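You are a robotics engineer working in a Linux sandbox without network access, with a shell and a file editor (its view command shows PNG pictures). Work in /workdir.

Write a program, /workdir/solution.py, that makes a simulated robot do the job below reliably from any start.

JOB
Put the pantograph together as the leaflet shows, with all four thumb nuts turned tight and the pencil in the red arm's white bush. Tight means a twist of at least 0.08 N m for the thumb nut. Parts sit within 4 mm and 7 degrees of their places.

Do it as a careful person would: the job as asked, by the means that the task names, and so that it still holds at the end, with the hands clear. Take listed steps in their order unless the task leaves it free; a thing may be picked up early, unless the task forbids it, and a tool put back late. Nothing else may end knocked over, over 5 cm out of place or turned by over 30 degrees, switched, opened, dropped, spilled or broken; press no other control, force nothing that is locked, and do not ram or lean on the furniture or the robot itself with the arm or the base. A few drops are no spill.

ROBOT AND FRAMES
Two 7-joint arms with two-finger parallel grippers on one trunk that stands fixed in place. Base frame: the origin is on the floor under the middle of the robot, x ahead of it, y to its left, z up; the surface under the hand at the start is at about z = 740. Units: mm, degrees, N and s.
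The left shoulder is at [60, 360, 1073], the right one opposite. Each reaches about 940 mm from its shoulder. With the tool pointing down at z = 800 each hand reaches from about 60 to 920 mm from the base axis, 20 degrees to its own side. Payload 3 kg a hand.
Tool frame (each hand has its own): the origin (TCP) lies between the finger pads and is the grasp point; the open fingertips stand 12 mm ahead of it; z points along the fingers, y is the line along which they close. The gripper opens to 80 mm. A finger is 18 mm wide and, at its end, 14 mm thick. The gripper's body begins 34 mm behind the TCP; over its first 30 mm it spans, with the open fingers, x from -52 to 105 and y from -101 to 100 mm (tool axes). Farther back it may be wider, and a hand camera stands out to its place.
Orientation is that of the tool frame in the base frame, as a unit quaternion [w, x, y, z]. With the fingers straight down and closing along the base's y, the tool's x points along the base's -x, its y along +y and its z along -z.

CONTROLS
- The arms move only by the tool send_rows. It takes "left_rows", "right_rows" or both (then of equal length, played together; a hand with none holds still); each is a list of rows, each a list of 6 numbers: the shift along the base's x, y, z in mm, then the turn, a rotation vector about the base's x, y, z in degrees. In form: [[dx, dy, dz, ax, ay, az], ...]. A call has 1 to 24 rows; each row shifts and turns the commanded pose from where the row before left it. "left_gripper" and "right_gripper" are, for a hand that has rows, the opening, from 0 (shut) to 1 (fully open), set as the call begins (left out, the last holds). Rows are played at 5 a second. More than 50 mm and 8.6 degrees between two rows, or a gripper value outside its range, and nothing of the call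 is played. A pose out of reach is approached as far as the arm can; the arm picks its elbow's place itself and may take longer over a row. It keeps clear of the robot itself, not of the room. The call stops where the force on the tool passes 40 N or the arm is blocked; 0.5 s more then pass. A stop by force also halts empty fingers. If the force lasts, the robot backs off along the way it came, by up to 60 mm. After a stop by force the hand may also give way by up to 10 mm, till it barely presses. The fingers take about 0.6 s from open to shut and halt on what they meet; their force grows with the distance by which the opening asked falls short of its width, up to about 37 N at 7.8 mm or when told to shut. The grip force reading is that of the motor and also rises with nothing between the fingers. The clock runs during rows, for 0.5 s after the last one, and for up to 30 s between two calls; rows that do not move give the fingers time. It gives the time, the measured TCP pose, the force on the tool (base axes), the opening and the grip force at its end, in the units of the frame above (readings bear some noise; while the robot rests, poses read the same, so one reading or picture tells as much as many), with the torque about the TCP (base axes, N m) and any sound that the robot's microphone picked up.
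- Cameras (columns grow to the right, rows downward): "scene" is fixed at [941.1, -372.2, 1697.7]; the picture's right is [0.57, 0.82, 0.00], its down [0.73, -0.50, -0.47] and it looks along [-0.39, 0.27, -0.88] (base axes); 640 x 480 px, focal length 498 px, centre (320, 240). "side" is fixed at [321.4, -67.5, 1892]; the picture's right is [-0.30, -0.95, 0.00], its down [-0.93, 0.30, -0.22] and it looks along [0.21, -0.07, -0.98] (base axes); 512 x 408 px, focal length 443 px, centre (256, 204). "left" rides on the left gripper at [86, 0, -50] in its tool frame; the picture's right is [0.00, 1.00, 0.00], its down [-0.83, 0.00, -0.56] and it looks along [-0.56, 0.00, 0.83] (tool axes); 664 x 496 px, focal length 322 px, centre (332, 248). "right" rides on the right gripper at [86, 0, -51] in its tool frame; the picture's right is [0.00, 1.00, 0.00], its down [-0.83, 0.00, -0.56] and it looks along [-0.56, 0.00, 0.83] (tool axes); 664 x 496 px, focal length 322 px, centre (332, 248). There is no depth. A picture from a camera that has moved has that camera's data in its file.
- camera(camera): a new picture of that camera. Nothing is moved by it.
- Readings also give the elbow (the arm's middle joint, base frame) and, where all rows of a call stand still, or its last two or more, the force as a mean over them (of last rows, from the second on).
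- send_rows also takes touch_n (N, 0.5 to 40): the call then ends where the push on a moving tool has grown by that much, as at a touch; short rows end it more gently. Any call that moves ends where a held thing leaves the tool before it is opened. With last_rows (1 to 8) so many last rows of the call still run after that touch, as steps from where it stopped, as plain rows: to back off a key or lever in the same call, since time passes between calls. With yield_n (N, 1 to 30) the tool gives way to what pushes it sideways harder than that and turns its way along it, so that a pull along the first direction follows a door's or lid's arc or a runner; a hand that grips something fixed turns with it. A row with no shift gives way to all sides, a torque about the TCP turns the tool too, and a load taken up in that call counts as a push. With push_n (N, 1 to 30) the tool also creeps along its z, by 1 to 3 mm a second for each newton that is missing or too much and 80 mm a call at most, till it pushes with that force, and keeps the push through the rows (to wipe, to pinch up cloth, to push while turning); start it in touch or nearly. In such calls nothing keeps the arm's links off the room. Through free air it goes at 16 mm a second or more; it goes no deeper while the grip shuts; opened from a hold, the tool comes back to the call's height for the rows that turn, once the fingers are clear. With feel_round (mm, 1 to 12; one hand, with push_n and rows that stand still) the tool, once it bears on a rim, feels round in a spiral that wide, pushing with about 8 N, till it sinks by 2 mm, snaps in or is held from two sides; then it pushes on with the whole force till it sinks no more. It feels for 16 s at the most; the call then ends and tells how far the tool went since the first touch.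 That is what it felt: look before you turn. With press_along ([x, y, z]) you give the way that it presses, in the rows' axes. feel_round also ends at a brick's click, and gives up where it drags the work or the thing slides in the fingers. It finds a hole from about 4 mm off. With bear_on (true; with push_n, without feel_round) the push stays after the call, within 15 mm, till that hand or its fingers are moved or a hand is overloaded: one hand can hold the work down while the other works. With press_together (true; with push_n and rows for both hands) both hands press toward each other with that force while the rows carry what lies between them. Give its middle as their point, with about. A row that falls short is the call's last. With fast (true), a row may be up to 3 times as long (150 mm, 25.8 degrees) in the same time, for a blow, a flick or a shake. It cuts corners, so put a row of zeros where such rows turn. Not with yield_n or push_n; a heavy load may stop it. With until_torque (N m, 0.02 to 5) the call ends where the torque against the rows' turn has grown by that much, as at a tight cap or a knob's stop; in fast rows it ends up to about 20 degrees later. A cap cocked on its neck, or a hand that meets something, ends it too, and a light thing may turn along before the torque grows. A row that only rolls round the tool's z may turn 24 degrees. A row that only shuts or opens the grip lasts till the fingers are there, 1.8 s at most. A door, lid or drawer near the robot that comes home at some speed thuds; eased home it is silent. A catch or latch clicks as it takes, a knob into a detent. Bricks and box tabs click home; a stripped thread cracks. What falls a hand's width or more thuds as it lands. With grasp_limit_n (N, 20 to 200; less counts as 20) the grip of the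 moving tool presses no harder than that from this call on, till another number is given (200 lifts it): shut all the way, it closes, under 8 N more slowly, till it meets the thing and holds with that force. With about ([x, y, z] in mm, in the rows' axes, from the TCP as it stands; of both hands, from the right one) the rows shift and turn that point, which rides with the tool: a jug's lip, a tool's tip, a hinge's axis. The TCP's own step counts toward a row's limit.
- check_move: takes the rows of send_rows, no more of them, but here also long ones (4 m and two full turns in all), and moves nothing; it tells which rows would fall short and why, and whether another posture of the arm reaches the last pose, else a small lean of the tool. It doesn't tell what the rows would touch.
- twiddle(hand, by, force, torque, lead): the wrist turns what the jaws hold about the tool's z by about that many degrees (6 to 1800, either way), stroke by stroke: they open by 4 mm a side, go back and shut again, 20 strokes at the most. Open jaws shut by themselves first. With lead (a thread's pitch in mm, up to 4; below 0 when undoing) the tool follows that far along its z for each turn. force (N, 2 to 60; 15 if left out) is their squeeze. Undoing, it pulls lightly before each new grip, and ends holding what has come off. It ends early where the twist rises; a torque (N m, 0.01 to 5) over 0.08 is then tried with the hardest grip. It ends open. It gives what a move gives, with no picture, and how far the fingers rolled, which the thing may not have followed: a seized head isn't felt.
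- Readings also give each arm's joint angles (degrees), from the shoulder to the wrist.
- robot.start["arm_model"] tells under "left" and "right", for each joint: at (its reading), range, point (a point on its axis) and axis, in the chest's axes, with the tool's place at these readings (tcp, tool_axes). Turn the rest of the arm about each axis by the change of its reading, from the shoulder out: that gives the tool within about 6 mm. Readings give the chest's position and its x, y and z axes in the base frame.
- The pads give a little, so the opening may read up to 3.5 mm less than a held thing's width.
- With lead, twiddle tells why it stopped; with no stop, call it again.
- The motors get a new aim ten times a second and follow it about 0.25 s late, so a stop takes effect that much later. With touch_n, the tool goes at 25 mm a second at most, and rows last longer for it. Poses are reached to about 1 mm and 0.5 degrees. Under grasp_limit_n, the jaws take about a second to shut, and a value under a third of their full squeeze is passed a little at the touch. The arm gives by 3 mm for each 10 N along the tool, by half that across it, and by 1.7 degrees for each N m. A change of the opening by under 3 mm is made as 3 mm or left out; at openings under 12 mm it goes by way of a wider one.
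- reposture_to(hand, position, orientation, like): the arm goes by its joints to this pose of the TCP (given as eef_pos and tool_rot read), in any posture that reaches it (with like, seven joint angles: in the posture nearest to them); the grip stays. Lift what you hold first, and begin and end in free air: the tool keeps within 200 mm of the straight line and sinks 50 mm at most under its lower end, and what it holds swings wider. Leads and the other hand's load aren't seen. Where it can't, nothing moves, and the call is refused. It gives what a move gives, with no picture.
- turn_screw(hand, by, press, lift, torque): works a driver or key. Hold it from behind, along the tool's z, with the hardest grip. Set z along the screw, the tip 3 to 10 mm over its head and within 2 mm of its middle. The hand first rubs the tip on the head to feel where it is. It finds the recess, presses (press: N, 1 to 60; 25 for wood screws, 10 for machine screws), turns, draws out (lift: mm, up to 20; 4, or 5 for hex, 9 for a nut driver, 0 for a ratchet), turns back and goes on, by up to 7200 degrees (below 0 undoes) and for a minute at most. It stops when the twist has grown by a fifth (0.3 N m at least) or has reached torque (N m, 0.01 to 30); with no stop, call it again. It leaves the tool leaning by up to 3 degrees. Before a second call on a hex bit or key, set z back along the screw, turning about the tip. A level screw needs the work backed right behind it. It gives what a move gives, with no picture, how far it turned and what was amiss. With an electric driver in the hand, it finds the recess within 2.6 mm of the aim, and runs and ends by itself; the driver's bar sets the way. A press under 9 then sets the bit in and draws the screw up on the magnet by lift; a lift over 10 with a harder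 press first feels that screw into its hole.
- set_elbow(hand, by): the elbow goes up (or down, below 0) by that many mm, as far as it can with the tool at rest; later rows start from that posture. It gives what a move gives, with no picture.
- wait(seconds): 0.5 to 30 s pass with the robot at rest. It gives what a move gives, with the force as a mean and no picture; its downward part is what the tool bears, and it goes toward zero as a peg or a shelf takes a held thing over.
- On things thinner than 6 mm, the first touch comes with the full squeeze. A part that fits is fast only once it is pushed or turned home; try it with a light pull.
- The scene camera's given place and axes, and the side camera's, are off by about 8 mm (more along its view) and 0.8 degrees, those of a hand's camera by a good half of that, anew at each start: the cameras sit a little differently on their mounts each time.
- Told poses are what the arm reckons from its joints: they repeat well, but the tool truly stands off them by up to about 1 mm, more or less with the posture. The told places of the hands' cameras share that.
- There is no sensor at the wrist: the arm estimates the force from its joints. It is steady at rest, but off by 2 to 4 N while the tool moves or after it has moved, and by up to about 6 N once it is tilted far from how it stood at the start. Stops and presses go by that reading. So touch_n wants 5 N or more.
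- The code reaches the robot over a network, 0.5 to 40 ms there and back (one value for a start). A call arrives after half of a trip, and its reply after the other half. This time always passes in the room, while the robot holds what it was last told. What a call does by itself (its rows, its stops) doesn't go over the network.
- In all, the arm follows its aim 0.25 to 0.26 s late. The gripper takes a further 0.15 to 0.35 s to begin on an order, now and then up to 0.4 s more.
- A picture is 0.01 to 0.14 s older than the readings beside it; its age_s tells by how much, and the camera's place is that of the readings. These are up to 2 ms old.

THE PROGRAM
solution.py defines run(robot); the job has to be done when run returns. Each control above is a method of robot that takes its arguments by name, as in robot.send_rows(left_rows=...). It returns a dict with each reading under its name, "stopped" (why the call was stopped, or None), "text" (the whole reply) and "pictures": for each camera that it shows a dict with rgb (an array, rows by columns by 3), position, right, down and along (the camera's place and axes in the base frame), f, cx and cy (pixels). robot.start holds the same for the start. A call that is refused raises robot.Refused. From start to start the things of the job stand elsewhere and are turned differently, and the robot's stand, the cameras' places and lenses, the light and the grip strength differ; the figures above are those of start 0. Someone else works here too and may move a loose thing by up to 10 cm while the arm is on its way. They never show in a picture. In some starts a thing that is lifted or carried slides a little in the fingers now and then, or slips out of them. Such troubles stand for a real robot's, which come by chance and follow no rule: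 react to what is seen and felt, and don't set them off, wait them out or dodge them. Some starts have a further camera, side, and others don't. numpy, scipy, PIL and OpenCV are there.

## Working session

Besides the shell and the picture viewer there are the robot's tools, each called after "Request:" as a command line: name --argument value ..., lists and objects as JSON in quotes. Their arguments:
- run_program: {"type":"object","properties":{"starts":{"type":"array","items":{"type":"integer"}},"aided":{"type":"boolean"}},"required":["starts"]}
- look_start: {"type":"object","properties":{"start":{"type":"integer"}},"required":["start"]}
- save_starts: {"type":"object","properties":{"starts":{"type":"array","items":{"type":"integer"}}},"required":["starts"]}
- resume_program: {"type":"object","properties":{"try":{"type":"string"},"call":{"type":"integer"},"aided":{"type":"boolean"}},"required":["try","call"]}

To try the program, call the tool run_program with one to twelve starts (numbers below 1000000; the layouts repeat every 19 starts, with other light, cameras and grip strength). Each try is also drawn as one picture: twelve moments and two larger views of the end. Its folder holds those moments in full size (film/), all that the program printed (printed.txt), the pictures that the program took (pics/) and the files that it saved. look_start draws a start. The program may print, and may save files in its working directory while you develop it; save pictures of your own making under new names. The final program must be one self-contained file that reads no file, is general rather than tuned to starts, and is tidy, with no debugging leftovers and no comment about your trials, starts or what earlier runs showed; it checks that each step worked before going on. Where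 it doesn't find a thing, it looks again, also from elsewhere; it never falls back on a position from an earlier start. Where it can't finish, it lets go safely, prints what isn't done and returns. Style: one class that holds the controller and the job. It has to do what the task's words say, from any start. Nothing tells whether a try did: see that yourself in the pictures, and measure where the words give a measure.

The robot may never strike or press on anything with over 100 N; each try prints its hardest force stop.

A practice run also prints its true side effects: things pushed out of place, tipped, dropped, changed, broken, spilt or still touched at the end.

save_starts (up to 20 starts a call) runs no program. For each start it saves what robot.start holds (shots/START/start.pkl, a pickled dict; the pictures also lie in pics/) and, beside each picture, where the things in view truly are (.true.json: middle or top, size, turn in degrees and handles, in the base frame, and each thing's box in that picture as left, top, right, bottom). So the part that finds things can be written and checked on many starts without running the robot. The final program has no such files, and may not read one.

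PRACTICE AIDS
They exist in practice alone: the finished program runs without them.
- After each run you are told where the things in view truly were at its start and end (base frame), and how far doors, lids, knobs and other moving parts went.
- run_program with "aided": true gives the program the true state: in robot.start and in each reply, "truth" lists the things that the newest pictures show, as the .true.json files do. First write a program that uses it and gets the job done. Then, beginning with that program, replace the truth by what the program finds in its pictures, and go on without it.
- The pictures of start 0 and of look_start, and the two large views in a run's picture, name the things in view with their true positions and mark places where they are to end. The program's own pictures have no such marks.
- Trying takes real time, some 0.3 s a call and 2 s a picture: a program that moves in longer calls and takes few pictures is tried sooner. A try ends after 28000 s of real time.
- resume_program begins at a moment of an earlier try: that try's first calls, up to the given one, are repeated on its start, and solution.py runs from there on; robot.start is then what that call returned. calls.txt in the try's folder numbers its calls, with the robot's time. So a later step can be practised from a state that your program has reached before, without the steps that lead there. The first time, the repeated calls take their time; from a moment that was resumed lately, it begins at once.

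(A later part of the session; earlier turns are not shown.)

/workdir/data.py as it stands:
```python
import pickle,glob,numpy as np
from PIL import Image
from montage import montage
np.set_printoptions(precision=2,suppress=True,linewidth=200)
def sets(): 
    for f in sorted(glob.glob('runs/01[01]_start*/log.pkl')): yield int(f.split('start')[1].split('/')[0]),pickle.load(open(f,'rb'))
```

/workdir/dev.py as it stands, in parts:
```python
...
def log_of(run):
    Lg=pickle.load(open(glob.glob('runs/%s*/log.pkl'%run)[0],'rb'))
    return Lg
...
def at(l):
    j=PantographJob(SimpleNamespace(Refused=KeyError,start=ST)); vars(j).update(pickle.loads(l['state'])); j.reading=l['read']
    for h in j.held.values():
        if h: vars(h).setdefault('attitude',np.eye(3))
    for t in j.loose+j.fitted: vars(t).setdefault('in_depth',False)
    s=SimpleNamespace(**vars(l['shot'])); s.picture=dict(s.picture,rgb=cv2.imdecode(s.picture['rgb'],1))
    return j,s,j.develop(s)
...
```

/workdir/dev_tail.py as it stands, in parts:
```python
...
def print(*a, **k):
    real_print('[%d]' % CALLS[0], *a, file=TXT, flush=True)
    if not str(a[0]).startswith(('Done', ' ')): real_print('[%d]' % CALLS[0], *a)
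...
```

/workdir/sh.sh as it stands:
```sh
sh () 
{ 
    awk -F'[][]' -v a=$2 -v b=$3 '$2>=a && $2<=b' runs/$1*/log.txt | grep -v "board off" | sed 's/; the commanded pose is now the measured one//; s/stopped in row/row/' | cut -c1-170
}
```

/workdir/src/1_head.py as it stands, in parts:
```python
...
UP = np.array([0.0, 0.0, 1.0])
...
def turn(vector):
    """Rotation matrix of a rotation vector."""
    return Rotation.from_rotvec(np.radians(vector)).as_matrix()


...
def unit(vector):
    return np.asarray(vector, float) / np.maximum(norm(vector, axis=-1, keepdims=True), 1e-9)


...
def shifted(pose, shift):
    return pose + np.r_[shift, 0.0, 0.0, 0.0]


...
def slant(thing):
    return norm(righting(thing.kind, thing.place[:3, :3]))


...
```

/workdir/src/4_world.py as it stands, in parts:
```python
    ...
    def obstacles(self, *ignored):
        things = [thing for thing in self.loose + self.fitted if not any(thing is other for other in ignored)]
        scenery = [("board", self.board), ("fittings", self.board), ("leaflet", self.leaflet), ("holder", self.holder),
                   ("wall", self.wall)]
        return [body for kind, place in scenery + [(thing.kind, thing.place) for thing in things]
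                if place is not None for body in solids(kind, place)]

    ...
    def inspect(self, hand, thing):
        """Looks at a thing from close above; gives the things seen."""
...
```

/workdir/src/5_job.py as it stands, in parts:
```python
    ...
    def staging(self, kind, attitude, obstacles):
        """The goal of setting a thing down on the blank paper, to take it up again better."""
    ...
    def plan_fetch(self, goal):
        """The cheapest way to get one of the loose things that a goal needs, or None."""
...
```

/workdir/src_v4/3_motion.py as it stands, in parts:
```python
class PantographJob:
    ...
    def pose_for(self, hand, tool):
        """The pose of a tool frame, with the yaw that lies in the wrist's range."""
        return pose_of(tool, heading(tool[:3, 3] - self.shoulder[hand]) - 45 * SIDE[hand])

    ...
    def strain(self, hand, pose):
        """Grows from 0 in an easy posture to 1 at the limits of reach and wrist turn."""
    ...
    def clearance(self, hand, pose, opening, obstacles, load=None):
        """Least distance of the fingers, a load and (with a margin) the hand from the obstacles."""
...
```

Request:
run_program --starts '[116,117,118,122,126,127,128,129,130,131,132,133]'

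```text
start 116: the program ran to its end; ended at 474 s after 241 calls; force stops 0; side effects: none; picture: runs/019_start116/film.png
truly, at the start (base frame, mm): joint stud middle [464.0, -41.0, 763.0], turned 106.0 degrees; joint stud middle [757.0, -95.0, 763.0], turned 32.0 degrees; joint stud middle [869.0, -243.0, 763.0], turned 122.0 degrees; joint stud middle [656.0, -295.0, 763.0], turned -99.0 degrees; long plain arm middle [720.0, 516.0, 758.0], turned -22.0 degrees; short arm middle [704.0, 475.0, 758.0], turned -22.0 degrees; short arm middle [671.0, 393.0, 758.0], turned -22.0 degrees; long red arm middle [687.0, 434.0, 758.0], turned -22.0 degrees; weighted pencil middle [657.0, -103.0, 748.0], turned -66.0 degrees; thumb nut middle [577.0, -313.0, 747.0], turned -155.0 degrees; thumb nut middle [482.0, -213.0, 747.0], turned 48.0 degrees; thumb nut middle [528.0, -111.0, 747.0], turned 174.0 degrees; thumb nut middle [604.0, -168.0, 747.0], turned 180.0 degrees; stud holder middle [713.0, -195.0, 756.0], turned -90.0 degrees; arm rest middle [695.0, 455.0, 747.0], turned -112.0 degrees
truly, at the end (base frame, mm): joint stud middle [760.0, 130.0, 768.0], turned 91.0 degrees; joint stud middle [687.0, 55.0, 768.0], turned 0.0 degrees; joint stud middle [613.0, 130.0, 768.0], turned 90.0 degrees; joint stud middle [687.0, 205.0, 768.0], turned -90.0 degrees; long plain arm middle [687.0, 206.0, 770.0], turned -45.0 degrees; short arm middle [651.0, 93.0, 769.0], turned -46.0 degrees; short arm middle [669.0, 351.0, 746.0], turned -6.0 degrees; long red arm middle [702.0, 100.0, 782.0], turned -128.0 degrees; weighted pencil middle [657.0, -103.0, 748.0], turned -66.0 degrees; thumb nut middle [577.0, -313.0, 747.0], turned -155.0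 degrees; thumb nut middle [482.0, -213.0, 747.0], turned 48.0 degrees; thumb nut middle [528.0, -111.0, 747.0], turned 174.0 degrees; thumb nut middle [604.0, -168.0, 747.0], turned 180.0 degrees; arm rest middle [695.0, 455.0, 747.0], turned -112.0 degrees; stud holder middle [713.0, -195.0, 756.0], turned -90.0 degrees
[157] DROP plain arm [705.1 384.  834.1   0.1   0.2 -31.9]
[159] the long plain arm: the plain arm slipped out of the fingers
[189] DROP short arm [665.1 320.4 832.2  -0.2  -0.3 -27.1]
[191] the lower short arm: the short arm slipped out of the fingers
[222] DROP red arm [ 687.   106.4  845.4  -13.6  -24.2 -119.4]
[224] the red arm: the red arm slipped out of the fingers
[237] the red arm: the red arm can't be set down
[237] the red arm: the red arm can't be set down
[237] the red arm: the red arm can't be set down
[237] the red arm: the red arm can't be set down
[237] the red arm: the red arm can't be set down
[237] the red arm: the red arm can't be set down
[237] the red arm: the red arm can't be set down
[241] Not done: the red arm
[241] Not done: the upper short arm
[241] Not done: the thumb nut on the far stud
[241] Not done: the thumb nut on the left stud
[241] Not done: the thumb nut on the right stud
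[241] Not done: the thumb nut on the near stud
[241] Not done: the pencil in the bush
[241] pictures 43 calls 241 real 725

start 117: the program ran to its end; ended at 1874 s after 898 calls; force stops 0; side effects: pg point on the floor; picture: runs/019_start117/film.png
truly, at the start (base frame, mm): joint stud middle [594.0, -158.0, 763.0], turned 131.0 degrees; joint stud middle [310.0, -352.0, 763.0], turned -147.0 degrees; joint stud middle [626.0, -291.0, 763.0], turned 142.0 degrees; joint stud middle [319.0, -158.0, 763.0], turned 44.0 degrees; long plain arm middle [557.0, 491.0, 758.0], turned -32.0 degrees; short arm middle [534.0, 453.0, 758.0], turned -32.0 degrees; short arm middle [488.0, 378.0, 758.0], turned -32.0 degrees; long red arm middle [511.0, 416.0, 758.0], turned -32.0 degrees; weighted pencil middle [321.0, -409.0, 748.0], turned 104.0 degrees; thumb nut middle [367.0, -329.0, 747.0], turned -62.0 degrees; thumb nut middle [289.0, -273.0, 747.0], turned -170.0 degrees; thumb nut middle [602.0, 51.0, 747.0], turned -90.0 degrees; thumb nut middle [415.0, -171.0, 747.0], turned 136.0 degrees; stud holder middle [513.0, -245.0, 756.0], turned -90.0 degrees; leaflet middle [773.0, 47.0, 873.0], turned -96.0 degrees; arm rest middle [522.0, 435.0, 747.0], turned -122.0 degrees
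truly, at the end (base frame, mm): joint stud middle [486.0, 155.0, 768.0], turned 90.0 degrees; joint stud middle [413.0, 80.0, 768.0], turned -180.0 degrees; joint stud middle [560.0, 80.0, 768.0], turned -180.0 degrees; joint stud middle [487.0, 5.0, 768.0], turned 0.0 degrees; long plain arm middle [487.0, 155.0, 770.0], turned -46.0 degrees; short arm middle [450.0, 118.0, 777.0], turned -135.0 degrees; short arm middle [450.0, 42.0, 769.0], turned -45.0 degrees; long red arm middle [488.0, 5.0, 777.0], turned -134.0 degrees; weighted pencil middle [333.0, 283.0, 8.0], turned -46.0 degrees; thumb nut middle [413.0, 80.0, 793.0], turned -63.0 degrees; thumb nut middle [487.0, 5.0, 793.0], turned -170.0 degrees; thumb nut middle [486.0, 155.0, 793.0], turned -91.0 degrees; thumb nut middle [560.0, 80.0, 793.0], turned -149.0 degrees; arm rest middle [522.0, 435.0, 747.0], turned -122.0 degrees; stud holder middle [513.0, -245.0, 756.0], turned -90.0 degrees
[118] DROP plain arm [494.9 200.1 833.1  -0.3  -0.2 -43.7]
[120] the long plain arm: the plain arm slipped out of the fingers
[298] DROP pencil [ 333.6 -306.8  826.3   -6.9   26.8   14.4]
[300] the pencil in the bush: the pencil slipped out of the fingers
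[317] DROP pencil [424.3 -16.7 875.  -42.3  -0.3 -84.2]
[319] the pencil in the bush: the pencil slipped out of the fingers
[322] REPOSTURE [-31.0, -11.0, 12.3, 147.3, 3.6, 43.5, -21.9] None
[370] the pencil in the bush: the fingers did not close on the pencil
[458] the pencil in the bush: the fingers did not close on the pencil
[473] the pencil in the bush: the fingers met something beside the pencil
[522] the pencil in the bush: the fingers did not close on the pencil
[707] the pencil in the bush: no pencil was seen clearly
[896] the pencil in the bush: no pencil was seen clearly
[898] Not done: the pencil in the bush
[898] pictures 265 calls 898 real 2477

start 118: the program ran to its end; ended at 642 s after 367 calls; force stops 0; side effects: none; picture: runs/019_start118/film.png
truly, at the start (base frame, mm): joint stud middle [488.0, -318.0, 763.0], turned 16.0 degrees; joint stud middle [583.0, -479.0, 763.0], turned -60.0 degrees; joint stud middle [458.0, -451.0, 763.0], turned 26.0 degrees; joint stud middle [342.0, -352.0, 763.0], turned -87.0 degrees; long plain arm middle [578.0, 367.0, 758.0], turned -22.0 degrees; short arm middle [561.0, 327.0, 758.0], turned -22.0 degrees; short arm middle [527.0, 245.0, 758.0], turned -22.0 degrees; long red arm middle [544.0, 286.0, 758.0], turned -22.0 degrees; weighted pencil middle [512.0, -224.0, 748.0], turned -122.0 degrees; thumb nut middle [411.0, -367.0, 747.0], turned -88.0 degrees; thumb nut middle [415.0, -290.0, 747.0], turned 96.0 degrees; thumb nut middle [344.0, -436.0, 747.0], turned -75.0 degrees; thumb nut middle [392.0, -238.0, 747.0], turned 74.0 degrees; stud holder middle [563.0, -345.0, 756.0], turned -90.0 degrees; leaflet middle [772.0, -66.0, 873.0], turned -86.0 degrees
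truly, at the end (base frame, mm): joint stud middle [610.0, -20.0, 768.0], turned 0.0 degrees; joint stud middle [536.0, -95.0, 768.0], turned -90.0 degrees; joint stud middle [536.0, 55.0, 768.0], turned 0.0 degrees; joint stud middle [463.0, -20.0, 768.0], turned -90.0 degrees; long plain arm middle [536.0, 56.0, 770.0], turned -45.0 degrees; short arm middle [500.0, 18.0, 777.0], turned -134.0 degrees; short arm middle [500.0, -57.0, 769.0], turned -46.0 degrees; long red arm middle [536.0, -96.0, 777.0], turned -134.0 degrees; weighted pencil middle [463.0, -172.0, 784.0], turned -8.0 degrees; thumb nut middle [536.0, -95.0, 793.0], turned -29.0 degrees; thumb nut middle [610.0, -20.0, 793.0], turned 156.0 degrees; thumb nut middle [463.0, -20.0, 793.0], turned 14.0 degrees; thumb nut middle [536.0, 55.0, 793.0], turned 73.0 degrees; stud holder middle [563.0, -345.0, 756.0], turned -90.0 degrees; arm rest middle [552.0, 306.0, 747.0], turned -113.0 degrees
[112] DROP plain arm [548.9 149.8 845.2 -22.   17.  -38.5]
[114] the long plain arm: the plain arm slipped out of the fingers
[196] DROP short arm [543.8 239.4 832.8  -0.   -0.3 -54.3]
[198] the upper short arm: the short arm slipped out of the fingers
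[328] DROP pencil [ 416.  -121.1  824.4    0.3    0.1   80.5]
[330] the pencil in the bush: the pencil slipped out of the fingers
[367] pictures 64 calls 367 real 1013

start 122: the program ran to its end; ended at 743 s after 417 calls; force stops 0; side effects: none; picture: runs/019_start122/film.png
truly, at the start (base frame, mm): joint stud middle [689.0, -402.0, 763.0], turned 90.0 degrees; joint stud middle [487.0, -170.0, 763.0], turned 104.0 degrees; joint stud middle [622.0, -277.0, 763.0], turned 42.0 degrees; joint stud middle [619.0, -156.0, 748.0], turned 23.0 degrees; long plain arm middle [532.0, 435.0, 758.0], turned -5.0 degrees; short arm middle [529.0, 391.0, 758.0], turned -5.0 degrees; short arm middle [522.0, 304.0, 758.0], turned -5.0 degrees; long red arm middle [525.0, 347.0, 758.0], turned -5.0 degrees; weighted pencil middle [724.0, -146.0, 748.0], turned -80.0 degrees; thumb nut middle [538.0, -269.0, 747.0], turned -73.0 degrees; thumb nut middle [845.0, -359.0, 747.0], turned -18.0 degrees; thumb nut middle [575.0, -174.0, 747.0], turned -24.0 degrees; thumb nut middle [918.0, -215.0, 747.0], turned 71.0 degrees; stud holder middle [713.0, -245.0, 756.0], turned -90.0 degrees; leaflet middle [927.0, 120.0, 873.0], turned -74.0 degrees; arm rest middle [527.0, 369.0, 747.0], turned -95.0 degrees
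truly, at the end (base frame, mm): joint stud middle [686.0, 5.0, 768.0], turned 90.0 degrees; joint stud middle [760.0, 80.0, 768.0], turned 90.0 degrees; joint stud middle [613.0, 81.0, 768.0], turned 0.0 degrees; joint stud middle [687.0, 155.0, 768.0], turned -90.0 degrees; long plain arm middle [687.0, 155.0, 770.0], turned -45.0 degrees; short arm middle [650.0, 42.0, 769.0], turned -45.0 degrees; short arm middle [650.0, 117.0, 777.0], turned 45.0 degrees; long red arm middle [687.0, 6.0, 777.0], turned -135.0 degrees; weighted pencil middle [613.0, -69.0, 784.0], turned -6.0 degrees; thumb nut middle [687.0, 155.0, 793.0], turned -72.0 degrees; thumb nut middle [686.0, 5.0, 793.0], turned 41.0 degrees; thumb nut middle [760.0, 80.0, 793.0], turned -25.0 degrees; thumb nut middle [613.0, 81.0, 793.0], turned 139.0 degrees; arm rest middle [527.0, 369.0, 747.0], turned -95.0 degrees; stud holder middle [713.0, -245.0, 756.0], turned -90.0 degrees
[173] DROP short arm [617.7 135.1 832.9   0.2  -0.1 -34.6]
[175] the lower short arm: the short arm slipped out of the fingers
[209] DROP red arm [558.9 278.1 833.8  -0.   -0.1 -31.1]
[211] the red arm: the red arm slipped out of the fingers
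[333] DROP nut [672.2 -82.4 833.2   0.  -42.3 180. ]
[335] the thumb nut on the near stud: the nut slipped out of the fingers
[369] DROP pencil [571.9 -15.3 824.4   0.1   0.2  91.6]
[371] the pencil in the bush: the pencil slipped out of the fingers
[417] pictures 68 calls 417 real 1144

start 126: the program ran to its end; ended at 732 s after 407 calls; force stops 0; side effects: none; picture: runs/019_start126/film.png
truly, at the start (base frame, mm): joint stud middle [392.0, -106.0, 763.0], turned -23.0 degrees; joint stud middle [699.0, -117.0, 763.0], turned 96.0 degrees; joint stud middle [413.0, -152.0, 763.0], turned 167.0 degrees; joint stud middle [367.0, -180.0, 763.0], turned 167.0 degrees; long plain arm middle [668.0, 498.0, 758.0], turned -32.0 degrees; short arm middle [645.0, 461.0, 758.0], turned -32.0 degrees; short arm middle [598.0, 386.0, 758.0], turned -32.0 degrees; long red arm middle [621.0, 423.0, 758.0], turned -32.0 degrees; weighted pencil middle [511.0, -269.0, 748.0], turned -123.0 degrees; thumb nut middle [512.0, -121.0, 747.0], turned -132.0 degrees; thumb nut middle [500.0, -328.0, 747.0], turned -87.0 degrees; thumb nut middle [804.0, -158.0, 747.0], turned 73.0 degrees; thumb nut middle [457.0, -235.0, 747.0], turned 9.0 degrees; stud holder middle [613.0, -195.0, 756.0], turned -90.0 degrees; arm rest middle [633.0, 442.0, 747.0], turned -122.0 degrees; leaflet middle [862.0, 105.0, 873.0], turned -81.0 degrees
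truly, at the end (base frame, mm): joint stud middle [513.0, 130.0, 768.0], turned 0.0 degrees; joint stud middle [587.0, 55.0, 768.0], turned 90.0 degrees; joint stud middle [660.0, 131.0, 768.0], turned 180.0 degrees; joint stud middle [586.0, 205.0, 768.0], turned 180.0 degrees; long plain arm middle [586.0, 206.0, 770.0], turned -45.0 degrees; short arm middle [550.0, 168.0, 777.0], turned -134.0 degrees; short arm middle [549.0, 92.0, 769.0], turned -45.0 degrees; long red arm middle [587.0, 57.0, 777.0], turned -135.0 degrees; weighted pencil middle [514.0, -18.0, 784.0], turned -172.0 degrees; thumb nut middle [660.0, 131.0, 793.0], turned -132.0 degrees; thumb nut middle [587.0, 55.0, 793.0], turned 2.0 degrees; thumb nut middle [513.0, 130.0, 793.0], turned 133.0 degrees; thumb nut middle [586.0, 205.0, 793.0], turned 7.0 degrees; arm rest middle [634.0, 443.0, 747.0], turned -122.0 degrees; stud holder middle [613.0, -195.0, 756.0], turned -90.0 degrees
[133] DROP plain arm [626.5 346.5 834.2   0.   -0.  -38.8]
[135] the long plain arm: the plain arm slipped out of the fingers
[179] DROP short arm [582.5 288.3 833.    0.1   0.3 -36.6]
[181] the lower short arm: the short arm slipped out of the fingers
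[216] DROP red arm [ 587.3   55.2  823.6   -0.2    0.2 -134.4]
[218] the red arm: the red arm slipped out of the fingers
[240] DROP short arm [617.7 378.8 844.7 -14.2  24.4 -60.4]
[242] the upper short arm: the short arm slipped out of the fingers
[255] the upper short arm: the short arm slipped out of the fingers
[407] pictures 71 calls 407 real 1170

start 127: the program ran to its end; ended at 350 s after 192 calls; force stops 0; side effects: none; picture: runs/019_start127/film.png
truly, at the start (base frame, mm): joint stud middle [709.0, -38.0, 763.0], turned -21.0 degrees; joint stud middle [771.0, -379.0, 763.0], turned -55.0 degrees; joint stud middle [666.0, -237.0, 763.0], turned -84.0 degrees; joint stud middle [605.0, -236.0, 763.0], turned -119.0 degrees; long plain arm middle [606.0, 349.0, 758.0], turned 15.0 degrees; short arm middle [617.0, 306.0, 758.0], turned 15.0 degrees; short arm middle [640.0, 221.0, 758.0], turned 15.0 degrees; long red arm middle [629.0, 264.0, 758.0], turned 15.0 degrees; weighted pencil middle [504.0, -268.0, 748.0], turned -121.0 degrees; thumb nut middle [513.0, -369.0, 747.0], turned 18.0 degrees; thumb nut middle [518.0, -420.0, 747.0], turned -45.0 degrees; thumb nut middle [443.0, -317.0, 747.0], turned 106.0 degrees; thumb nut middle [559.0, -476.0, 747.0], turned -104.0 degrees; arm rest middle [623.0, 285.0, 747.0], turned -75.0 degrees; stud holder middle [613.0, -345.0, 756.0], turned -90.0 degrees; leaflet middle [865.0, -104.0, 873.0], turned -93.0 degrees
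truly, at the end (base frame, mm): joint stud middle [587.0, 55.0, 768.0], turned 0.0 degrees; joint stud middle [513.0, -20.0, 768.0], turned -90.0 degrees; joint stud middle [587.0, -95.0, 768.0], turned -90.0 degrees; joint stud middle [660.0, -20.0, 768.0], turned -90.0 degrees; long plain arm middle [581.0, 97.0, 763.0], turned -40.0 degrees; short arm middle [617.0, 306.0, 758.0], turned 15.0 degrees; short arm middle [640.0, 221.0, 758.0], turned 15.0 degrees; long red arm middle [629.0, 264.0, 758.0], turned 15.0 degrees; weighted pencil middle [504.0, -268.0, 748.0], turned -121.0 degrees; thumb nut middle [513.0, -369.0, 747.0], turned 18.0 degrees; thumb nut middle [518.0, -420.0, 747.0], turned -45.0 degrees; thumb nut middle [443.0, -317.0, 747.0], turned 106.0 degrees; thumb nut middle [559.0, -476.0, 747.0], turned -104.0 degrees; stud holder middle [613.0, -345.0, 756.0], turned -90.0 degrees; arm rest middle [623.0, 285.0, 747.0], turned -75.0 degrees
[36] DROP stud [ 722.8 -224.7  835.1    0.1    0.1   20.4]
[38] the stud in the far pocket: the stud slipped out of the fingers
[109] DROP stud [ 626.2 -130.4  838.1   -0.2   -0.4   10.7]
[111] the stud in the near pocket: the stud slipped out of the fingers
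[175] DROP plain arm [589.7 102.4 845.  -22.3  16.4 -36.1]
[177] the long plain arm: the plain arm slipped out of the fingers
[188] the long plain arm: the plain arm can't be set down
[188] the long plain arm: the plain arm can't be set down
[188] the long plain arm: the plain arm can't be set down
[188] the long plain arm: the plain arm can't be set down
[188] the long plain arm: the plain arm can't be set down
[188] the long plain arm: the plain arm can't be set down
[188] the long plain arm: the plain arm can't be set down
[192] Not done: the long plain arm
[192] Not done: the lower short arm
[192] Not done: the red arm
[192] Not done: the upper short arm
[192] Not done: the thumb nut on the far stud
[192] Not done: the thumb nut on the left stud
[192] Not done: the thumb nut on the right stud
[192] Not done: the thumb nut on the near stud
[192] Not done: the pencil in the bush
[192] pictures 37 calls 192 real 560

start 128: the program ran to its end; ended at 273 s after 150 calls; force stops 0; side effects: none; picture: runs/019_start128/film.png
truly, at the start (base frame, mm): joint stud middle [497.0, -335.0, 763.0], turned -54.0 degrees; joint stud middle [797.0, -285.0, 763.0], turned 14.0 degrees; joint stud middle [603.0, -404.0, 763.0], turned -26.0 degrees; joint stud middle [687.0, -412.0, 763.0], turned -138.0 degrees; long plain arm middle [532.0, 449.0, 758.0], turned -22.0 degrees; short arm middle [515.0, 408.0, 758.0], turned -22.0 degrees; short arm middle [482.0, 327.0, 758.0], turned -22.0 degrees; long red arm middle [499.0, 368.0, 758.0], turned -22.0 degrees; weighted pencil middle [641.0, -140.0, 748.0], turned -83.0 degrees; thumb nut middle [755.0, -192.0, 747.0], turned 174.0 degrees; thumb nut middle [562.0, -306.0, 747.0], turned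 90.0 degrees; thumb nut middle [726.0, -133.0, 747.0], turned 157.0 degrees; thumb nut middle [523.0, -186.0, 747.0], turned -116.0 degrees; leaflet middle [915.0, 138.0, 873.0], turned -99.0 degrees; stud holder middle [663.0, -245.0, 756.0], turned -90.0 degrees
truly, at the end (base frame, mm): joint stud middle [636.0, 5.0, 768.0], turned -90.0 degrees; joint stud middle [710.0, 80.0, 768.0], turned 0.0 degrees; joint stud middle [636.0, 155.0, 768.0], turned 0.0 degrees; joint stud middle [563.0, 80.0, 768.0], turned -91.0 degrees; long plain arm middle [585.0, 286.0, 764.0], turned -36.0 degrees; short arm middle [515.0, 408.0, 758.0], turned -22.0 degrees; short arm middle [483.0, 326.0, 758.0], turned -24.0 degrees; long red arm middle [499.0, 368.0, 758.0], turned -22.0 degrees; weighted pencil middle [641.0, -140.0, 748.0], turned -83.0 degrees; thumb nut middle [755.0, -192.0, 747.0], turned 174.0 degrees; thumb nut middle [562.0, -306.0, 747.0], turned 90.0 degrees; thumb nut middle [726.0, -133.0, 747.0], turned 157.0 degrees; thumb nut middle [523.0, -186.0, 747.0], turned -116.0 degrees; arm rest middle [507.0, 388.0, 747.0], turned -112.0 degrees; stud holder middle [663.0, -245.0, 756.0], turned -90.0 degrees
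[130] DROP plain arm [587.9 289.8 833.    0.1   0.3 -34.8]
[132] the long plain arm: the plain arm slipped out of the fingers
[146] the long plain arm: the plain arm can't be set down
[146] the long plain arm: the plain arm can't be set down
[146] the long plain arm: the plain arm can't be set down
[146] the long plain arm: the plain arm can't be set down
[146] the long plain arm: the plain arm can't be set down
[146] the long plain arm: the plain arm can't be set down
[146] the long plain arm: the plain arm can't be set down
[150] Not done: the long plain arm
[150] Not done: the lower short arm
[150] Not done: the red arm
[150] Not done: the upper short arm
[150] Not done: the thumb nut on the far stud
[150] Not done: the thumb nut on the left stud
[150] Not done: the thumb nut on the right stud
[150] Not done: the thumb nut on the near stud
[150] Not done: the pencil in the bush
[150] pictures 29 calls 150 real 450

start 129: the program ran to its end; ended at 674 s after 277 calls; force stops 0; side effects: none; picture: runs/019_start129/film.png
truly, at the start (base frame, mm): joint stud middle [403.0, -239.0, 763.0], turned 85.0 degrees; joint stud middle [463.0, -261.0, 763.0], turned -161.0 degrees; joint stud middle [482.0, -494.0, 763.0], turned -21.0 degrees; joint stud middle [530.0, -242.0, 763.0], turned -107.0 degrees; long plain arm middle [631.0, 331.0, 758.0], turned -24.0 degrees; short arm middle [613.0, 290.0, 758.0], turned -24.0 degrees; short arm middle [578.0, 210.0, 758.0], turned -24.0 degrees; long red arm middle [595.0, 250.0, 758.0], turned -24.0 degrees; weighted pencil middle [330.0, -283.0, 748.0], turned 0.0 degrees; thumb nut middle [324.0, -413.0, 747.0], turned 108.0 degrees; thumb nut middle [353.0, -353.0, 747.0], turned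 135.0 degrees; thumb nut middle [735.0, -376.0, 747.0], turned -95.0 degrees; thumb nut middle [445.0, -389.0, 747.0], turned -171.0 degrees; leaflet middle [755.0, -100.0, 873.0], turned -99.0 degrees; stud holder middle [563.0, -345.0, 756.0], turned -90.0 degrees
truly, at the end (base frame, mm): joint stud middle [536.0, -95.0, 768.0], turned 90.0 degrees; joint stud middle [610.0, -20.0, 768.0], turned 180.0 degrees; joint stud middle [537.0, 55.0, 768.0], turned 0.0 degrees; joint stud middle [463.0, -20.0, 768.0], turned -90.0 degrees; long plain arm middle [536.0, 55.0, 770.0], turned -45.0 degrees; short arm middle [533.0, 24.0, 757.0], turned -46.0 degrees; short arm middle [500.0, -57.0, 769.0], turned -46.0 degrees; long red arm middle [536.0, -95.0, 777.0], turned -134.0 degrees; weighted pencil middle [330.0, -283.0, 748.0], turned 0.0 degrees; thumb nut middle [324.0, -413.0, 747.0], turned 108.0 degrees; thumb nut middle [353.0, -353.0, 747.0], turned 135.0 degrees; thumb nut middle [735.0, -376.0, 747.0], turned -95.0 degrees; thumb nut middle [445.0, -389.0, 747.0], turned -171.0 degrees; stud holder middle [563.0, -345.0, 756.0], turned -90.0 degrees; arm rest middle [604.0, 270.0, 747.0], turned -114.0 degrees
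[109] DROP plain arm [536.5  57.2 843.7  19.7 -19.8 -44.9]
[111] the long plain arm: the plain arm slipped out of the fingers
[162] DROP short arm [523.4  17.8 830.3   0.1   0.2 -40.7]
[164] the lower short arm: the short arm slipped out of the fingers
[247] the upper short arm: no short arm can be gripped
[252] the upper short arm: no short arm can be gripped
[256] the upper short arm: no short arm can be gripped
[260] the upper short arm: no short arm can be gripped
[264] the upper short arm: no short arm can be gripped
[268] the upper short arm: no short arm can be gripped
[272] the upper short arm: no short arm can be gripped
[276] the upper short arm: no short arm can be gripped
[277] Not done: the upper short arm
[277] Not done: the thumb nut on the far stud
[277] Not done: the thumb nut on the left stud
[277] Not done: the thumb nut on the right stud
[277] Not done: the thumb nut on the near stud
[277] Not done: the pencil in the bush
[277] pictures 71 calls 277 real 1188

start 130: the program ran to its end; ended at 867 s after 458 calls; force stops 0; side effects: none; picture: runs/019_start130/film.png
truly, at the start (base frame, mm): joint stud middle [763.0, -50.0, 763.0], turned 47.0 degrees; joint stud middle [784.0, -131.0, 763.0], turned -77.0 degrees; joint stud middle [490.0, -113.0, 763.0], turned 44.0 degrees; joint stud middle [709.0, -54.0, 763.0], turned 140.0 degrees; long plain arm middle [435.0, 522.0, 758.0], turned -2.0 degrees; short arm middle [433.0, 478.0, 758.0], turned -2.0 degrees; short arm middle [430.0, 390.0, 758.0], turned -2.0 degrees; long red arm middle [431.0, 434.0, 758.0], turned -2.0 degrees; weighted pencil middle [355.0, -229.0, 748.0], turned 34.0 degrees; thumb nut middle [420.0, -219.0, 747.0], turned -36.0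 degrees; thumb nut middle [525.0, -364.0, 747.0], turned -38.0 degrees; thumb nut middle [419.0, -162.0, 747.0], turned -44.0 degrees; thumb nut middle [522.0, -237.0, 747.0], turned 106.0 degrees; stud holder middle [613.0, -195.0, 756.0], turned -90.0 degrees; arm rest middle [432.0, 456.0, 747.0], turned -92.0 degrees; leaflet middle [853.0, 212.0, 873.0], turned -95.0 degrees
truly, at the end (base frame, mm): joint stud middle [513.0, 130.0, 768.0], turned 90.0 degrees; joint stud middle [586.0, 205.0, 768.0], turned -90.0 degrees; joint stud middle [660.0, 130.0, 768.0], turned 0.0 degrees; joint stud middle [587.0, 55.0, 768.0], turned -180.0 degrees; long plain arm middle [586.0, 206.0, 770.0], turned -45.0 degrees; short arm middle [550.0, 167.0, 777.0], turned 46.0 degrees; short arm middle [550.0, 94.0, 769.0], turned -46.0 degrees; long red arm middle [586.0, 55.0, 777.0], turned -134.0 degrees; weighted pencil middle [513.0, -21.0, 784.0], turned 178.0 degrees; thumb nut middle [586.0, 205.0, 793.0], turned -36.0 degrees; thumb nut middle [513.0, 130.0, 793.0], turned 37.0 degrees; thumb nut middle [660.0, 130.0, 793.0], turned -44.0 degrees; thumb nut middle [587.0, 55.0, 793.0], turned 54.0 degrees; arm rest middle [432.0, 456.0, 747.0], turned -92.0 degrees; stud holder middle [613.0, -195.0, 756.0], turned -90.0 degrees
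[134] DROP plain arm [583.8 209.6 833.4   0.2  -0.2 -45.2]
[136] the long plain arm: the plain arm slipped out of the fingers
[186] DROP red arm [ 582.    66.4  832.    -0.1    0.3 -130.6]
[188] the red arm: the red arm slipped out of the fingers
[224] DROP short arm [514.3 263.6 845.1 -24.  -14.1  30.6]
[226] the upper short arm: the short arm slipped out of the fingers
[326] DROP nut [584.6  40.7 820.8  -0.1  -0.1  70.9]
[328] the thumb nut on the right stud: the nut slipped out of the fingers
[357] REPOSTURE [-30.3, -10.8, 11.4, 146.9, 3.8, 44.1, -22.0] None
[411] the pencil in the bush: the fingers did not close on the pencil
[458] pictures 78 calls 458 real 1335

start 131: the program ran to its end; ended at 825 s after 347 calls; force stops 0; side effects: none; picture: runs/019_start131/film.png
truly, at the start (base frame, mm): joint stud middle [450.0, -298.0, 763.0], turned 42.0 degrees; joint stud middle [376.0, -160.0, 763.0], turned 20.0 degrees; joint stud middle [512.0, -28.0, 763.0], turned -120.0 degrees; joint stud middle [593.0, 179.0, 763.0], turned -86.0 degrees; long plain arm middle [424.0, 545.0, 758.0], turned 32.0 degrees; short arm middle [448.0, 508.0, 758.0], turned 32.0 degrees; short arm middle [494.0, 433.0, 758.0], turned 32.0 degrees; long red arm middle [471.0, 471.0, 758.0], turned 32.0 degrees; weighted pencil middle [421.0, -99.0, 748.0], turned 55.0 degrees; thumb nut middle [593.0, -41.0, 747.0], turned 30.0 degrees; thumb nut middle [273.0, -172.0, 747.0], turned -138.0 degrees; thumb nut middle [317.0, -113.0, 747.0], turned -88.0 degrees; thumb nut middle [354.0, -63.0, 747.0], turned -150.0 degrees; leaflet middle [761.0, 179.0, 873.0], turned -82.0 degrees; stud holder middle [513.0, -145.0, 756.0], turned -90.0 degrees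; arm rest middle [459.0, 489.0, 747.0], turned -58.0 degrees
truly, at the end (base frame, mm): joint stud middle [486.0, 255.0, 768.0], turned 0.0 degrees; joint stud middle [560.0, 180.0, 768.0], turned 90.0 degrees; joint stud middle [413.0, 180.0, 768.0], turned -90.0 degrees; joint stud middle [486.0, 105.0, 768.0], turned -90.0 degrees; long plain arm middle [487.0, 256.0, 770.0], turned -45.0 degrees; short arm middle [449.0, 143.0, 769.0], turned -46.0 degrees; short arm middle [481.0, 386.0, 752.0], turned -1.0 degrees; long red arm middle [487.0, 105.0, 777.0], turned -134.0 degrees; weighted pencil middle [421.0, -99.0, 748.0], turned 55.0 degrees; thumb nut middle [593.0, -41.0, 747.0], turned 30.0 degrees; thumb nut middle [273.0, -172.0, 747.0], turned -138.0 degrees; thumb nut middle [317.0, -113.0, 747.0], turned -88.0 degrees; thumb nut middle [354.0, -63.0, 747.0], turned -150.0 degrees; arm rest middle [459.0, 491.0, 747.0], turned -58.0 degrees; stud holder middle [513.0, -145.0, 756.0], turned -90.0 degrees
[92] DROP stud [542.9 141.8 838.    0.2   0.1   2.4]
[94] the stud in the right pocket: the stud slipped out of the fingers
[147] DROP plain arm [469.1 340.9 844.7 -25.9  10.7 -22.3]
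[149] the long plain arm: the plain arm slipped out of the fingers
[177] DROP short arm [481.7 346.4 832.   -0.4   0.1   9.2]
[179] the lower short arm: the short arm slipped out of the fingers
[237] the upper short arm: the fingers met something beside the short arm
[276] the upper short arm: the fingers met something beside the short arm
[289] the upper short arm: the fingers did not close on the short arm
[304] the upper short arm: the fingers did not close on the short arm
[343] the upper short arm: the short arm can't be set down
[343] the upper short arm: the short arm can't be set down
[343] the upper short arm: the short arm can't be set down
[343] the upper short arm: the short arm can't be set down
[347] Not done: the upper short arm
[347] Not done: the thumb nut on the far stud
[347] Not done: the thumb nut on the left stud
[347] Not done: the thumb nut on the right stud
[347] Not done: the thumb nut on the near stud
[347] Not done: the pencil in the bush
[347] pictures 89 calls 347 real 1297

start 132: the program ran to its end; ended at 668 s after 365 calls; force stops 0; side effects: none; picture: runs/019_start132/film.png
truly, at the start (base frame, mm): joint stud middle [374.0, -201.0, 763.0], turned -157.0 degrees; joint stud middle [449.0, -269.0, 763.0], turned -29.0 degrees; joint stud middle [664.0, -66.0, 763.0], turned 91.0 degrees; joint stud middle [336.0, -308.0, 763.0], turned 30.0 degrees; long plain arm middle [436.0, 542.0, 758.0], turned 16.0 degrees; short arm middle [449.0, 500.0, 758.0], turned 16.0 degrees; short arm middle [473.0, 415.0, 758.0], turned 16.0 degrees; long red arm middle [461.0, 457.0, 758.0], turned 16.0 degrees; weighted pencil middle [332.0, -117.0, 748.0], turned 157.0 degrees; thumb nut middle [577.0, -347.0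, 747.0], turned 99.0 degrees; thumb nut middle [707.0, -153.0, 747.0], turned 18.0 degrees; thumb nut middle [460.0, -134.0, 747.0], turned 153.0 degrees; thumb nut middle [317.0, 102.0, 747.0], turned -132.0 degrees; stud holder middle [563.0, -195.0, 756.0], turned -90.0 degrees; leaflet middle [820.0, 201.0, 873.0], turned -79.0 degrees; arm rest middle [455.0, 478.0, 747.0], turned -74.0 degrees
truly, at the end (base frame, mm): joint stud middle [610.0, 130.0, 768.0], turned -180.0 degrees; joint stud middle [463.0, 130.0, 768.0], turned 0.0 degrees; joint stud middle [537.0, 55.0, 768.0], turned 90.0 degrees; joint stud middle [537.0, 205.0, 768.0], turned 0.0 degrees; long plain arm middle [537.0, 204.0, 770.0], turned -46.0 degrees; short arm middle [499.0, 167.0, 777.0], turned 46.0 degrees; short arm middle [500.0, 92.0, 769.0], turned -46.0 degrees; long red arm middle [537.0, 55.0, 777.0], turned -134.0 degrees; weighted pencil middle [464.0, -19.0, 784.0], turned 163.0 degrees; thumb nut middle [463.0, 130.0, 793.0], turned -170.0 degrees; thumb nut middle [537.0, 55.0, 793.0], turned 92.0 degrees; thumb nut middle [610.0, 130.0, 793.0], turned 152.0 degrees; thumb nut middle [537.0, 205.0, 793.0], turned -133.0 degrees; arm rest middle [455.0, 478.0, 747.0], turned -74.0 degrees; stud holder middle [563.0, -195.0, 756.0], turned -90.0 degrees
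[113] DROP plain arm [508.6 297.8 843.5  24.4 -13.6 -28.4]
[115] the long plain arm: the plain arm slipped out of the fingers
[148] DROP short arm [497.9 118.9 831.6  -0.4  -0.5 -40.9]
[150] the lower short arm: the short arm slipped out of the fingers
[192] DROP red arm [ 535.6   54.1  812.7   -0.3    0.  -134.5]
[194] the red arm: the red arm slipped out of the fingers
[322] DROP pencil [447.1   0.2 885.8 -23.1  -0.6 -89.8]
[324] the pencil in the bush: the pencil slipped out of the fingers
[365] pictures 66 calls 365 real 1107

start 133: the program ran to its end; ended at 694 s after 392 calls; force stops 0; side effects: none; picture: runs/019_start133/film.png
truly, at the start (base frame, mm): joint stud middle [747.0, -437.0, 763.0], turned -176.0 degrees; joint stud middle [628.0, -220.0, 763.0], turned -92.0 degrees; joint stud middle [475.0, -250.0, 763.0], turned -24.0 degrees; joint stud middle [383.0, -255.0, 763.0], turned -25.0 degrees; long plain arm middle [531.0, 375.0, 758.0], turned -1.0 degrees; short arm middle [531.0, 331.0, 758.0], turned -1.0 degrees; short arm middle [530.0, 243.0, 758.0], turned -1.0 degrees; long red arm middle [530.0, 287.0, 758.0], turned -1.0 degrees; weighted pencil middle [698.0, -79.0, 748.0], turned -153.0 degrees; thumb nut middle [417.0, -407.0, 747.0], turned 141.0 degrees; thumb nut middle [480.0, -430.0, 747.0], turned 163.0 degrees; thumb nut middle [524.0, -328.0, 747.0], turned -147.0 degrees; thumb nut middle [695.0, -278.0, 747.0], turned -57.0 degrees; stud holder middle [613.0, -345.0, 756.0], turned -90.0 degrees; arm rest middle [530.0, 309.0, 747.0], turned -91.0 degrees; leaflet middle [869.0, -76.0, 873.0], turned -91.0 degrees
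truly, at the end (base frame, mm): joint stud middle [660.0, -20.0, 768.0], turned 180.0 degrees; joint stud middle [513.0, -20.0, 768.0], turned -90.0 degrees; joint stud middle [587.0, 56.0, 768.0], turned 0.0 degrees; joint stud middle [587.0, -95.0, 768.0], turned 0.0 degrees; long plain arm middle [586.0, 55.0, 770.0], turned -46.0 degrees; short arm middle [551.0, 18.0, 777.0], turned -135.0 degrees; short arm middle [550.0, -58.0, 769.0], turned 134.0 degrees; long red arm middle [586.0, -95.0, 777.0], turned -134.0 degrees; weighted pencil middle [513.0, -169.0, 784.0], turned -173.0 degrees; thumb nut middle [587.0, -95.0, 793.0], turned -158.0 degrees; thumb nut middle [660.0, -20.0, 793.0], turned -138.0 degrees; thumb nut middle [587.0, 56.0, 793.0], turned -71.0 degrees; thumb nut middle [513.0, -20.0, 793.0], turned 34.0 degrees; arm rest middle [530.0, 309.0, 747.0], turned -91.0 degrees; stud holder middle [613.0, -345.0, 756.0], turned -90.0 degrees
[121] DROP plain arm [542.  311.4 845.9 -27.7   4.5  -9.6]
[123] the long plain arm: the plain arm slipped out of the fingers
[156] DROP short arm [538.5 109.7 832.4  -0.1   0.1 -20.1]
[158] the lower short arm: the short arm slipped out of the fingers
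[237] DROP nut [662.3 -33.1 825.3  -0.1  -0.1  56.1]
[239] the thumb nut on the far stud: the nut slipped out of the fingers
[392] pictures 66 calls 392 real 1135
```

```bash
cd /workdir && source sh.sh; sh 019_start127 175 188 | head -20; sh 019_start128 130 146 | head -14;  sh 019_start116 222 237 | head -14; sh 019_start129 162 200 | head -24; sh 019_start131 215 343 | grep -v "LOOK\|lowered" | head -40
```

```text
[175] DROP plain arm [589.7 102.4 845.  -22.3  16.4 -36.1]
[177] the long plain arm: the plain arm slipped out of the fingers
[182]   309s FALLEN plain arm [578.4  94.7 763.3  36.8  99.7 106.8] slant 4 score 0.70
[182]   309s LOOK plain arm [589.7 102.3 845.5] ((15, -35), (15, 35)) True
[184]   329s grasp plain arm left [580.   96.7 776.7   0.   -0.  -40.5] move w 7.0 18.0 cost 14.4 score 1.07 J3 2
[186]   333s lowered, left -0.6 [ 0.4  0.9 -0.3 -0.1 -0. ] F [-1.8, -0.1, 1.2] 
[187]   334s closed 6.5 39.4
[188]   336s set down left
[188] the long plain arm: the plain arm can't be set down
[188]   336s set down left
[188] the long plain arm: the plain arm can't be set down
[188]   336s set down left
[188] the long plain arm: the plain arm can't be set down
[188]   336s set down left
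[188] the long plain arm: the plain arm can't be set down
[188]   336s set down left
[188] the long plain arm: the plain arm can't be set down
[188]   336s set down left
[188] the long plain arm: the plain arm can't be set down
[188]   336s set down left
[130] DROP plain arm [587.9 289.8 833.    0.1   0.3 -34.8]
[132] the long plain arm: the plain arm slipped out of the fingers
[137]   230s FALLEN plain arm [583.5 284.7 763.   33.7 101.7 110.4] slant 5 score 0.67
[137]   230s LOOK plain arm [587.9 290.  833. ] ((15, -35), (15, 35)) True
[139]   249s grasp plain arm left [585.1 286.6 776.4   0.   -0.  -36.2] move w 7.0 18.0 cost 14.4 score 1.05 J3 -11
[144]   256s lowered, left 0.1 [-0.   0.6  0.3  0.   0.1] F [0.0, 0.4, -0.9] 
[145]   257s closed 6.3 37.8
[146]   259s set down left
[146] the long plain arm: the plain arm can't be set down
[146]   259s set down left
[146] the long plain arm: the plain arm can't be set down
[146]   259s set down left
[146] the long plain arm: the plain arm can't be set down
[146]   259s set down left
[222] DROP red arm [ 687.   106.4  845.4  -13.6  -24.2 -119.4]
[224] the red arm: the red arm slipped out of the fingers
[229]   426s FALLEN red arm [698.6 103.4 781.8  82.1  39.9  41.1] slant 1 score 0.70
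[229]   426s LOOK red arm [687.1 106.4 845.4] ((15, -35), (15, 35)) True
[232]   451s grasp red arm left [ 701.   101.6  794.9    0.    -0.  -128. ] move w 7.0 18.0 cost 14.6 score 0.96 J3 30
[235]   456s lowered, left -0.5 [ 0.4 -0.1  0.4  0.2 -0. ] F [-1.7, -1.0, -1.1] 
[236]   458s closed 6.7 23.1
[237]   459s set down left
[237] the red arm: the red arm can't be set down
[237]   459s set down left
[237] the red arm: the red arm can't be set down
[237]   459s set down left
[237] the red arm: the red arm can't be set down
[237]   459s set down left
[162] DROP short arm [523.4  17.8 830.3   0.1   0.2 -40.7]
[164] the lower short arm: the short arm slipped out of the fingers
[169]   321s LOOK short arm [523.3  17.8 830.3] ((15, -35), (15, 35)) False
[173]   340s LOOK short arm [523.3  17.8 830.3] ((35, 0), (0, 0)) False
[177]    set_elbow [57.9, -2.4, -37.6, 139.2, 26.6, 46.0, 71.1]
[178]   365s LOOK short arm [523.3  17.8 830.3] ((20, -70), (20, 70)) False
[180]   383s grasp short arm left [576.7 210.1 761.2   0.   -0.  -23.7] fit w 18.0 29.0 cost 3.1 score 0.94 J3 -33
[186]   391s lowered, left 0.3 [ 0.2  0.1  0.3  0.3 -0.2] F [-0.8, 0.8, 2.1] 
[187]   392s closed 17.5 22.6
[190]   396s grip change [-0.2  0.1  0.3  0.   0.  -0. ] score 0.46 open 17.5
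[197]   408s lowered, left 1.6 [ 0.9 -0.6 -0.1 -0.  -0.1] F [-1.5, 0.7, 5.5] 
[200]   410s in place [ 0.7  0.3 -0.6 -0.4 -0.  -0.1] 0.53
[200] Done: the lower short arm
[215]   420s closed 17.2 32.9
[219]    set_elbow [11.7, 21.1, 17.1, 136.9, -15.3, 23.8, -92.8]
[220]   429s grip change [-0.4  0.2  0.2  0.  -0.1  0.1] score 0.61 open 17.2
[229]   441s in place [ 0.2  0.2  0.2 -0.2  0.3  0.2] 0.73
[229] Done: the red arm
[231]   446s grasp short arm left [479.6 385.2 766.1 -10.   -0.2   1. ] move w 18.0 29.0 cost 33.1 score 0.29 J3 2
[237] the upper short arm: the fingers met something beside the short arm
[242]   461s FALLEN short arm [476.4 386.1 756.2  19.7   2.7   0.6] slant 20 score 0.38
[269]   585s FALLEN short arm [479.  388.  748.5  18.7   2.7   0.7] slant 19 score 0.67
[272]   604s grasp short arm left [ 480.6  382.2  765.5  -10.    -0.2 -179. ] move w 18.0 29.0 cost 37.2 score 0.40 J3 3
[276] the upper short arm: the fingers met something beside the short arm
[279]    set_elbow [-53.2, -6.2, 51.4, 145.6, -5.2, 50.8, -33.7]
[282]    set_elbow [-58.4, -6.2, 54.0, 144.9, 15.4, 53.2, 19.2]
[283]   621s FALLEN short arm [480.1 383.  754.8 -29.6   2.3   0. ] slant 30 score 0.41
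[285]    set_elbow [-44.8, 18.8, 40.1, 136.0, -16.1, 58.9, 8.2]
[286]   635s grasp short arm left [459.5 390.  770.3   0.3  28.   -0.6] move w 18.0 29.0 cost 29.3 score 0.32 J3 40
[289] the upper short arm: the fingers did not close on the short arm
[293]    set_elbow [-43.4, -5.1, 41.3, 145.6, -7.3, 50.8, -32.4]
[296]    set_elbow [-49.3, -5.1, 44.9, 145.0, 13.6, 52.7, 20.2]
[297]   651s FALLEN short arm [480.2 386.3 752.4   5.1   2.8  -0.7] slant 6 score 0.40
[300]   668s grasp short arm left [ 458.2  385.6  766.8    0.    -0.  -180.6] fit w 18.0 29.0 cost 23.2 score 0.29 J3 24
[304] the upper short arm: the fingers did not close on the short arm
[308]    set_elbow [-52.0, -5.8, 49.8, 145.4, -5.9, 50.1, -33.5]
[311]    set_elbow [-52.4, -4.9, 47.6, 144.4, 13.7, 53.2, 20.0]
[314]    set_elbow [-23.5, 20.3, 22.0, 114.8, -7.4, 81.9, 3.3]
[337]   793s FALLEN short arm [ 480.5  382.1  751.3   -3.7 -124.5 -128.5] slant 3 score 0.70
[339]   806s grasp short arm left [453.9 384.8 767.6  -0.3 -15.   -1. ] move w 7.0 12.0 cost 32.4 score 0.95 J3 20
[342]   811s closed 6.3 33.1
[343]   813s set down left
[343] the upper short arm: the short arm can't be set down
[343]   813s set down left
[343] the upper short arm: the short arm can't be set down
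[343]   813s set down left
[343] the upper short arm: the short arm can't be set down
[343]   813s set down left
[343] the upper short arm: the short arm can't be set down
[343]   813s set down left
```

```bash
cd /workdir && cat > t36.py <<'E'
from dev import *
np.set_printoptions(precision=1,suppress=True,linewidth=200)
for run in sys.argv[1:]:
    Lg=log_of(run); j,s,v=at(Lg[-1]); t=j.inspect_found=None
    j.photograph=lambda h:v; j.inspect(s.hand,j.plan.thing); p=j.plan_fetch(j.goals[0]); print(run,p.pose,p.use,slant(p.thing))
    j.loose=[o for o in j.loose if o is not p.thing]
    held=SimpleNamespace(kind=p.thing.kind,grip=p.grip,width=p.width,attitude=p.thing.place[:3,:3]); obs=j.obstacles()
    att=held.attitude; level=Rotation.align_vectors([UP],[att[:,2]])[0].as_rotvec(degrees=True)
    for most,drop in product((48,36,26,0),(0,4,10)):
        st=j.staging(held.kind,turn(unit(level)*min(norm(level),most))@att,obs)
        r=[]
        for seat in st.seats:
            pose=shifted(j.pose_for(p.hand,seat@inv(held.grip)),drop*UP); r.append((j.clearance(p.hand,pose,held.width+10,obs),j.strain(p.hand,pose)))
        print(most,drop,len(st.seats),np.round(sorted(r)[-3:],1).tolist())
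E
python t36.py 019_start127 019_start131
```

```text
019_start127 [580.   96.7 776.7   0.   -0.  -40.5] move 3.8768403479626645
48 0 9 [[-26.2, 1.4], [-26.2, 1.4], [-26.2, 1.7]]
48 4 9 [[-22.2, 1.4], [-22.2, 1.4], [-22.2, 1.7]]
48 10 9 [[-16.2, 1.4], [-16.2, 1.4], [-16.2, 1.7]]
36 0 11 [[-3.9, 0.0], [-3.9, 0.0], [-3.9, 0.0]]
36 4 11 [[0.1, 0.0], [0.1, 0.0], [0.1, 0.0]]
36 10 11 [[6.1, 0.0], [6.1, 0.0], [6.1, 0.0]]
26 0 11 [[0.1, 0.0], [0.1, 0.0], [0.1, 0.0]]
26 4 11 [[4.1, 0.0], [4.1, 0.0], [4.1, 0.0]]
26 10 11 [[10.1, 0.0], [10.1, 0.0], [10.1, 0.0]]
0 0 10 [[10.4, 0.3], [10.4, 0.6], [10.4, 0.0]]
0 4 10 [[14.4, 0.3], [14.4, 0.6], [14.4, 0.0]]
0 10 10 [[20.4, 0.3], [20.4, 0.6], [20.4, 0.0]]
019_start131 [453.9 384.8 767.6  -0.3 -15.   -1. ] move 3.1463787174891547
48 0 19 [[-26.6, 1.5], [-26.6, 1.6], [-26.6, 1.7]]
48 4 19 [[-22.6, 1.5], [-22.6, 1.6], [-22.6, 1.7]]
48 10 19 [[-16.6, 1.6], [-16.6, 1.7], [-16.6, 1.7]]
36 0 19 [[-3.5, 1.1], [-3.5, 1.4], [-3.5, 1.5]]
36 4 19 [[0.5, 1.2], [0.5, 1.5], [0.5, 1.5]]
36 10 19 [[6.5, 1.2], [6.5, 1.5], [6.5, 1.5]]
26 0 19 [[3.7, 1.2], [3.7, 1.2], [3.8, 0.9]]
26 4 19 [[7.7, 1.3], [7.7, 1.2], [7.8, 0.9]]
26 10 19 [[13.7, 1.2], [13.7, 1.3], [13.7, 1.2]]
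0 0 20 [[14.1, 0.3], [14.1, 0.0], [14.1, 0.0]]
0 4 20 [[18.1, 0.3], [18.1, 0.0], [18.1, 0.0]]
0 10 20 [[24.1, 0.3], [24.1, 0.0], [24.1, 0.0]]
```

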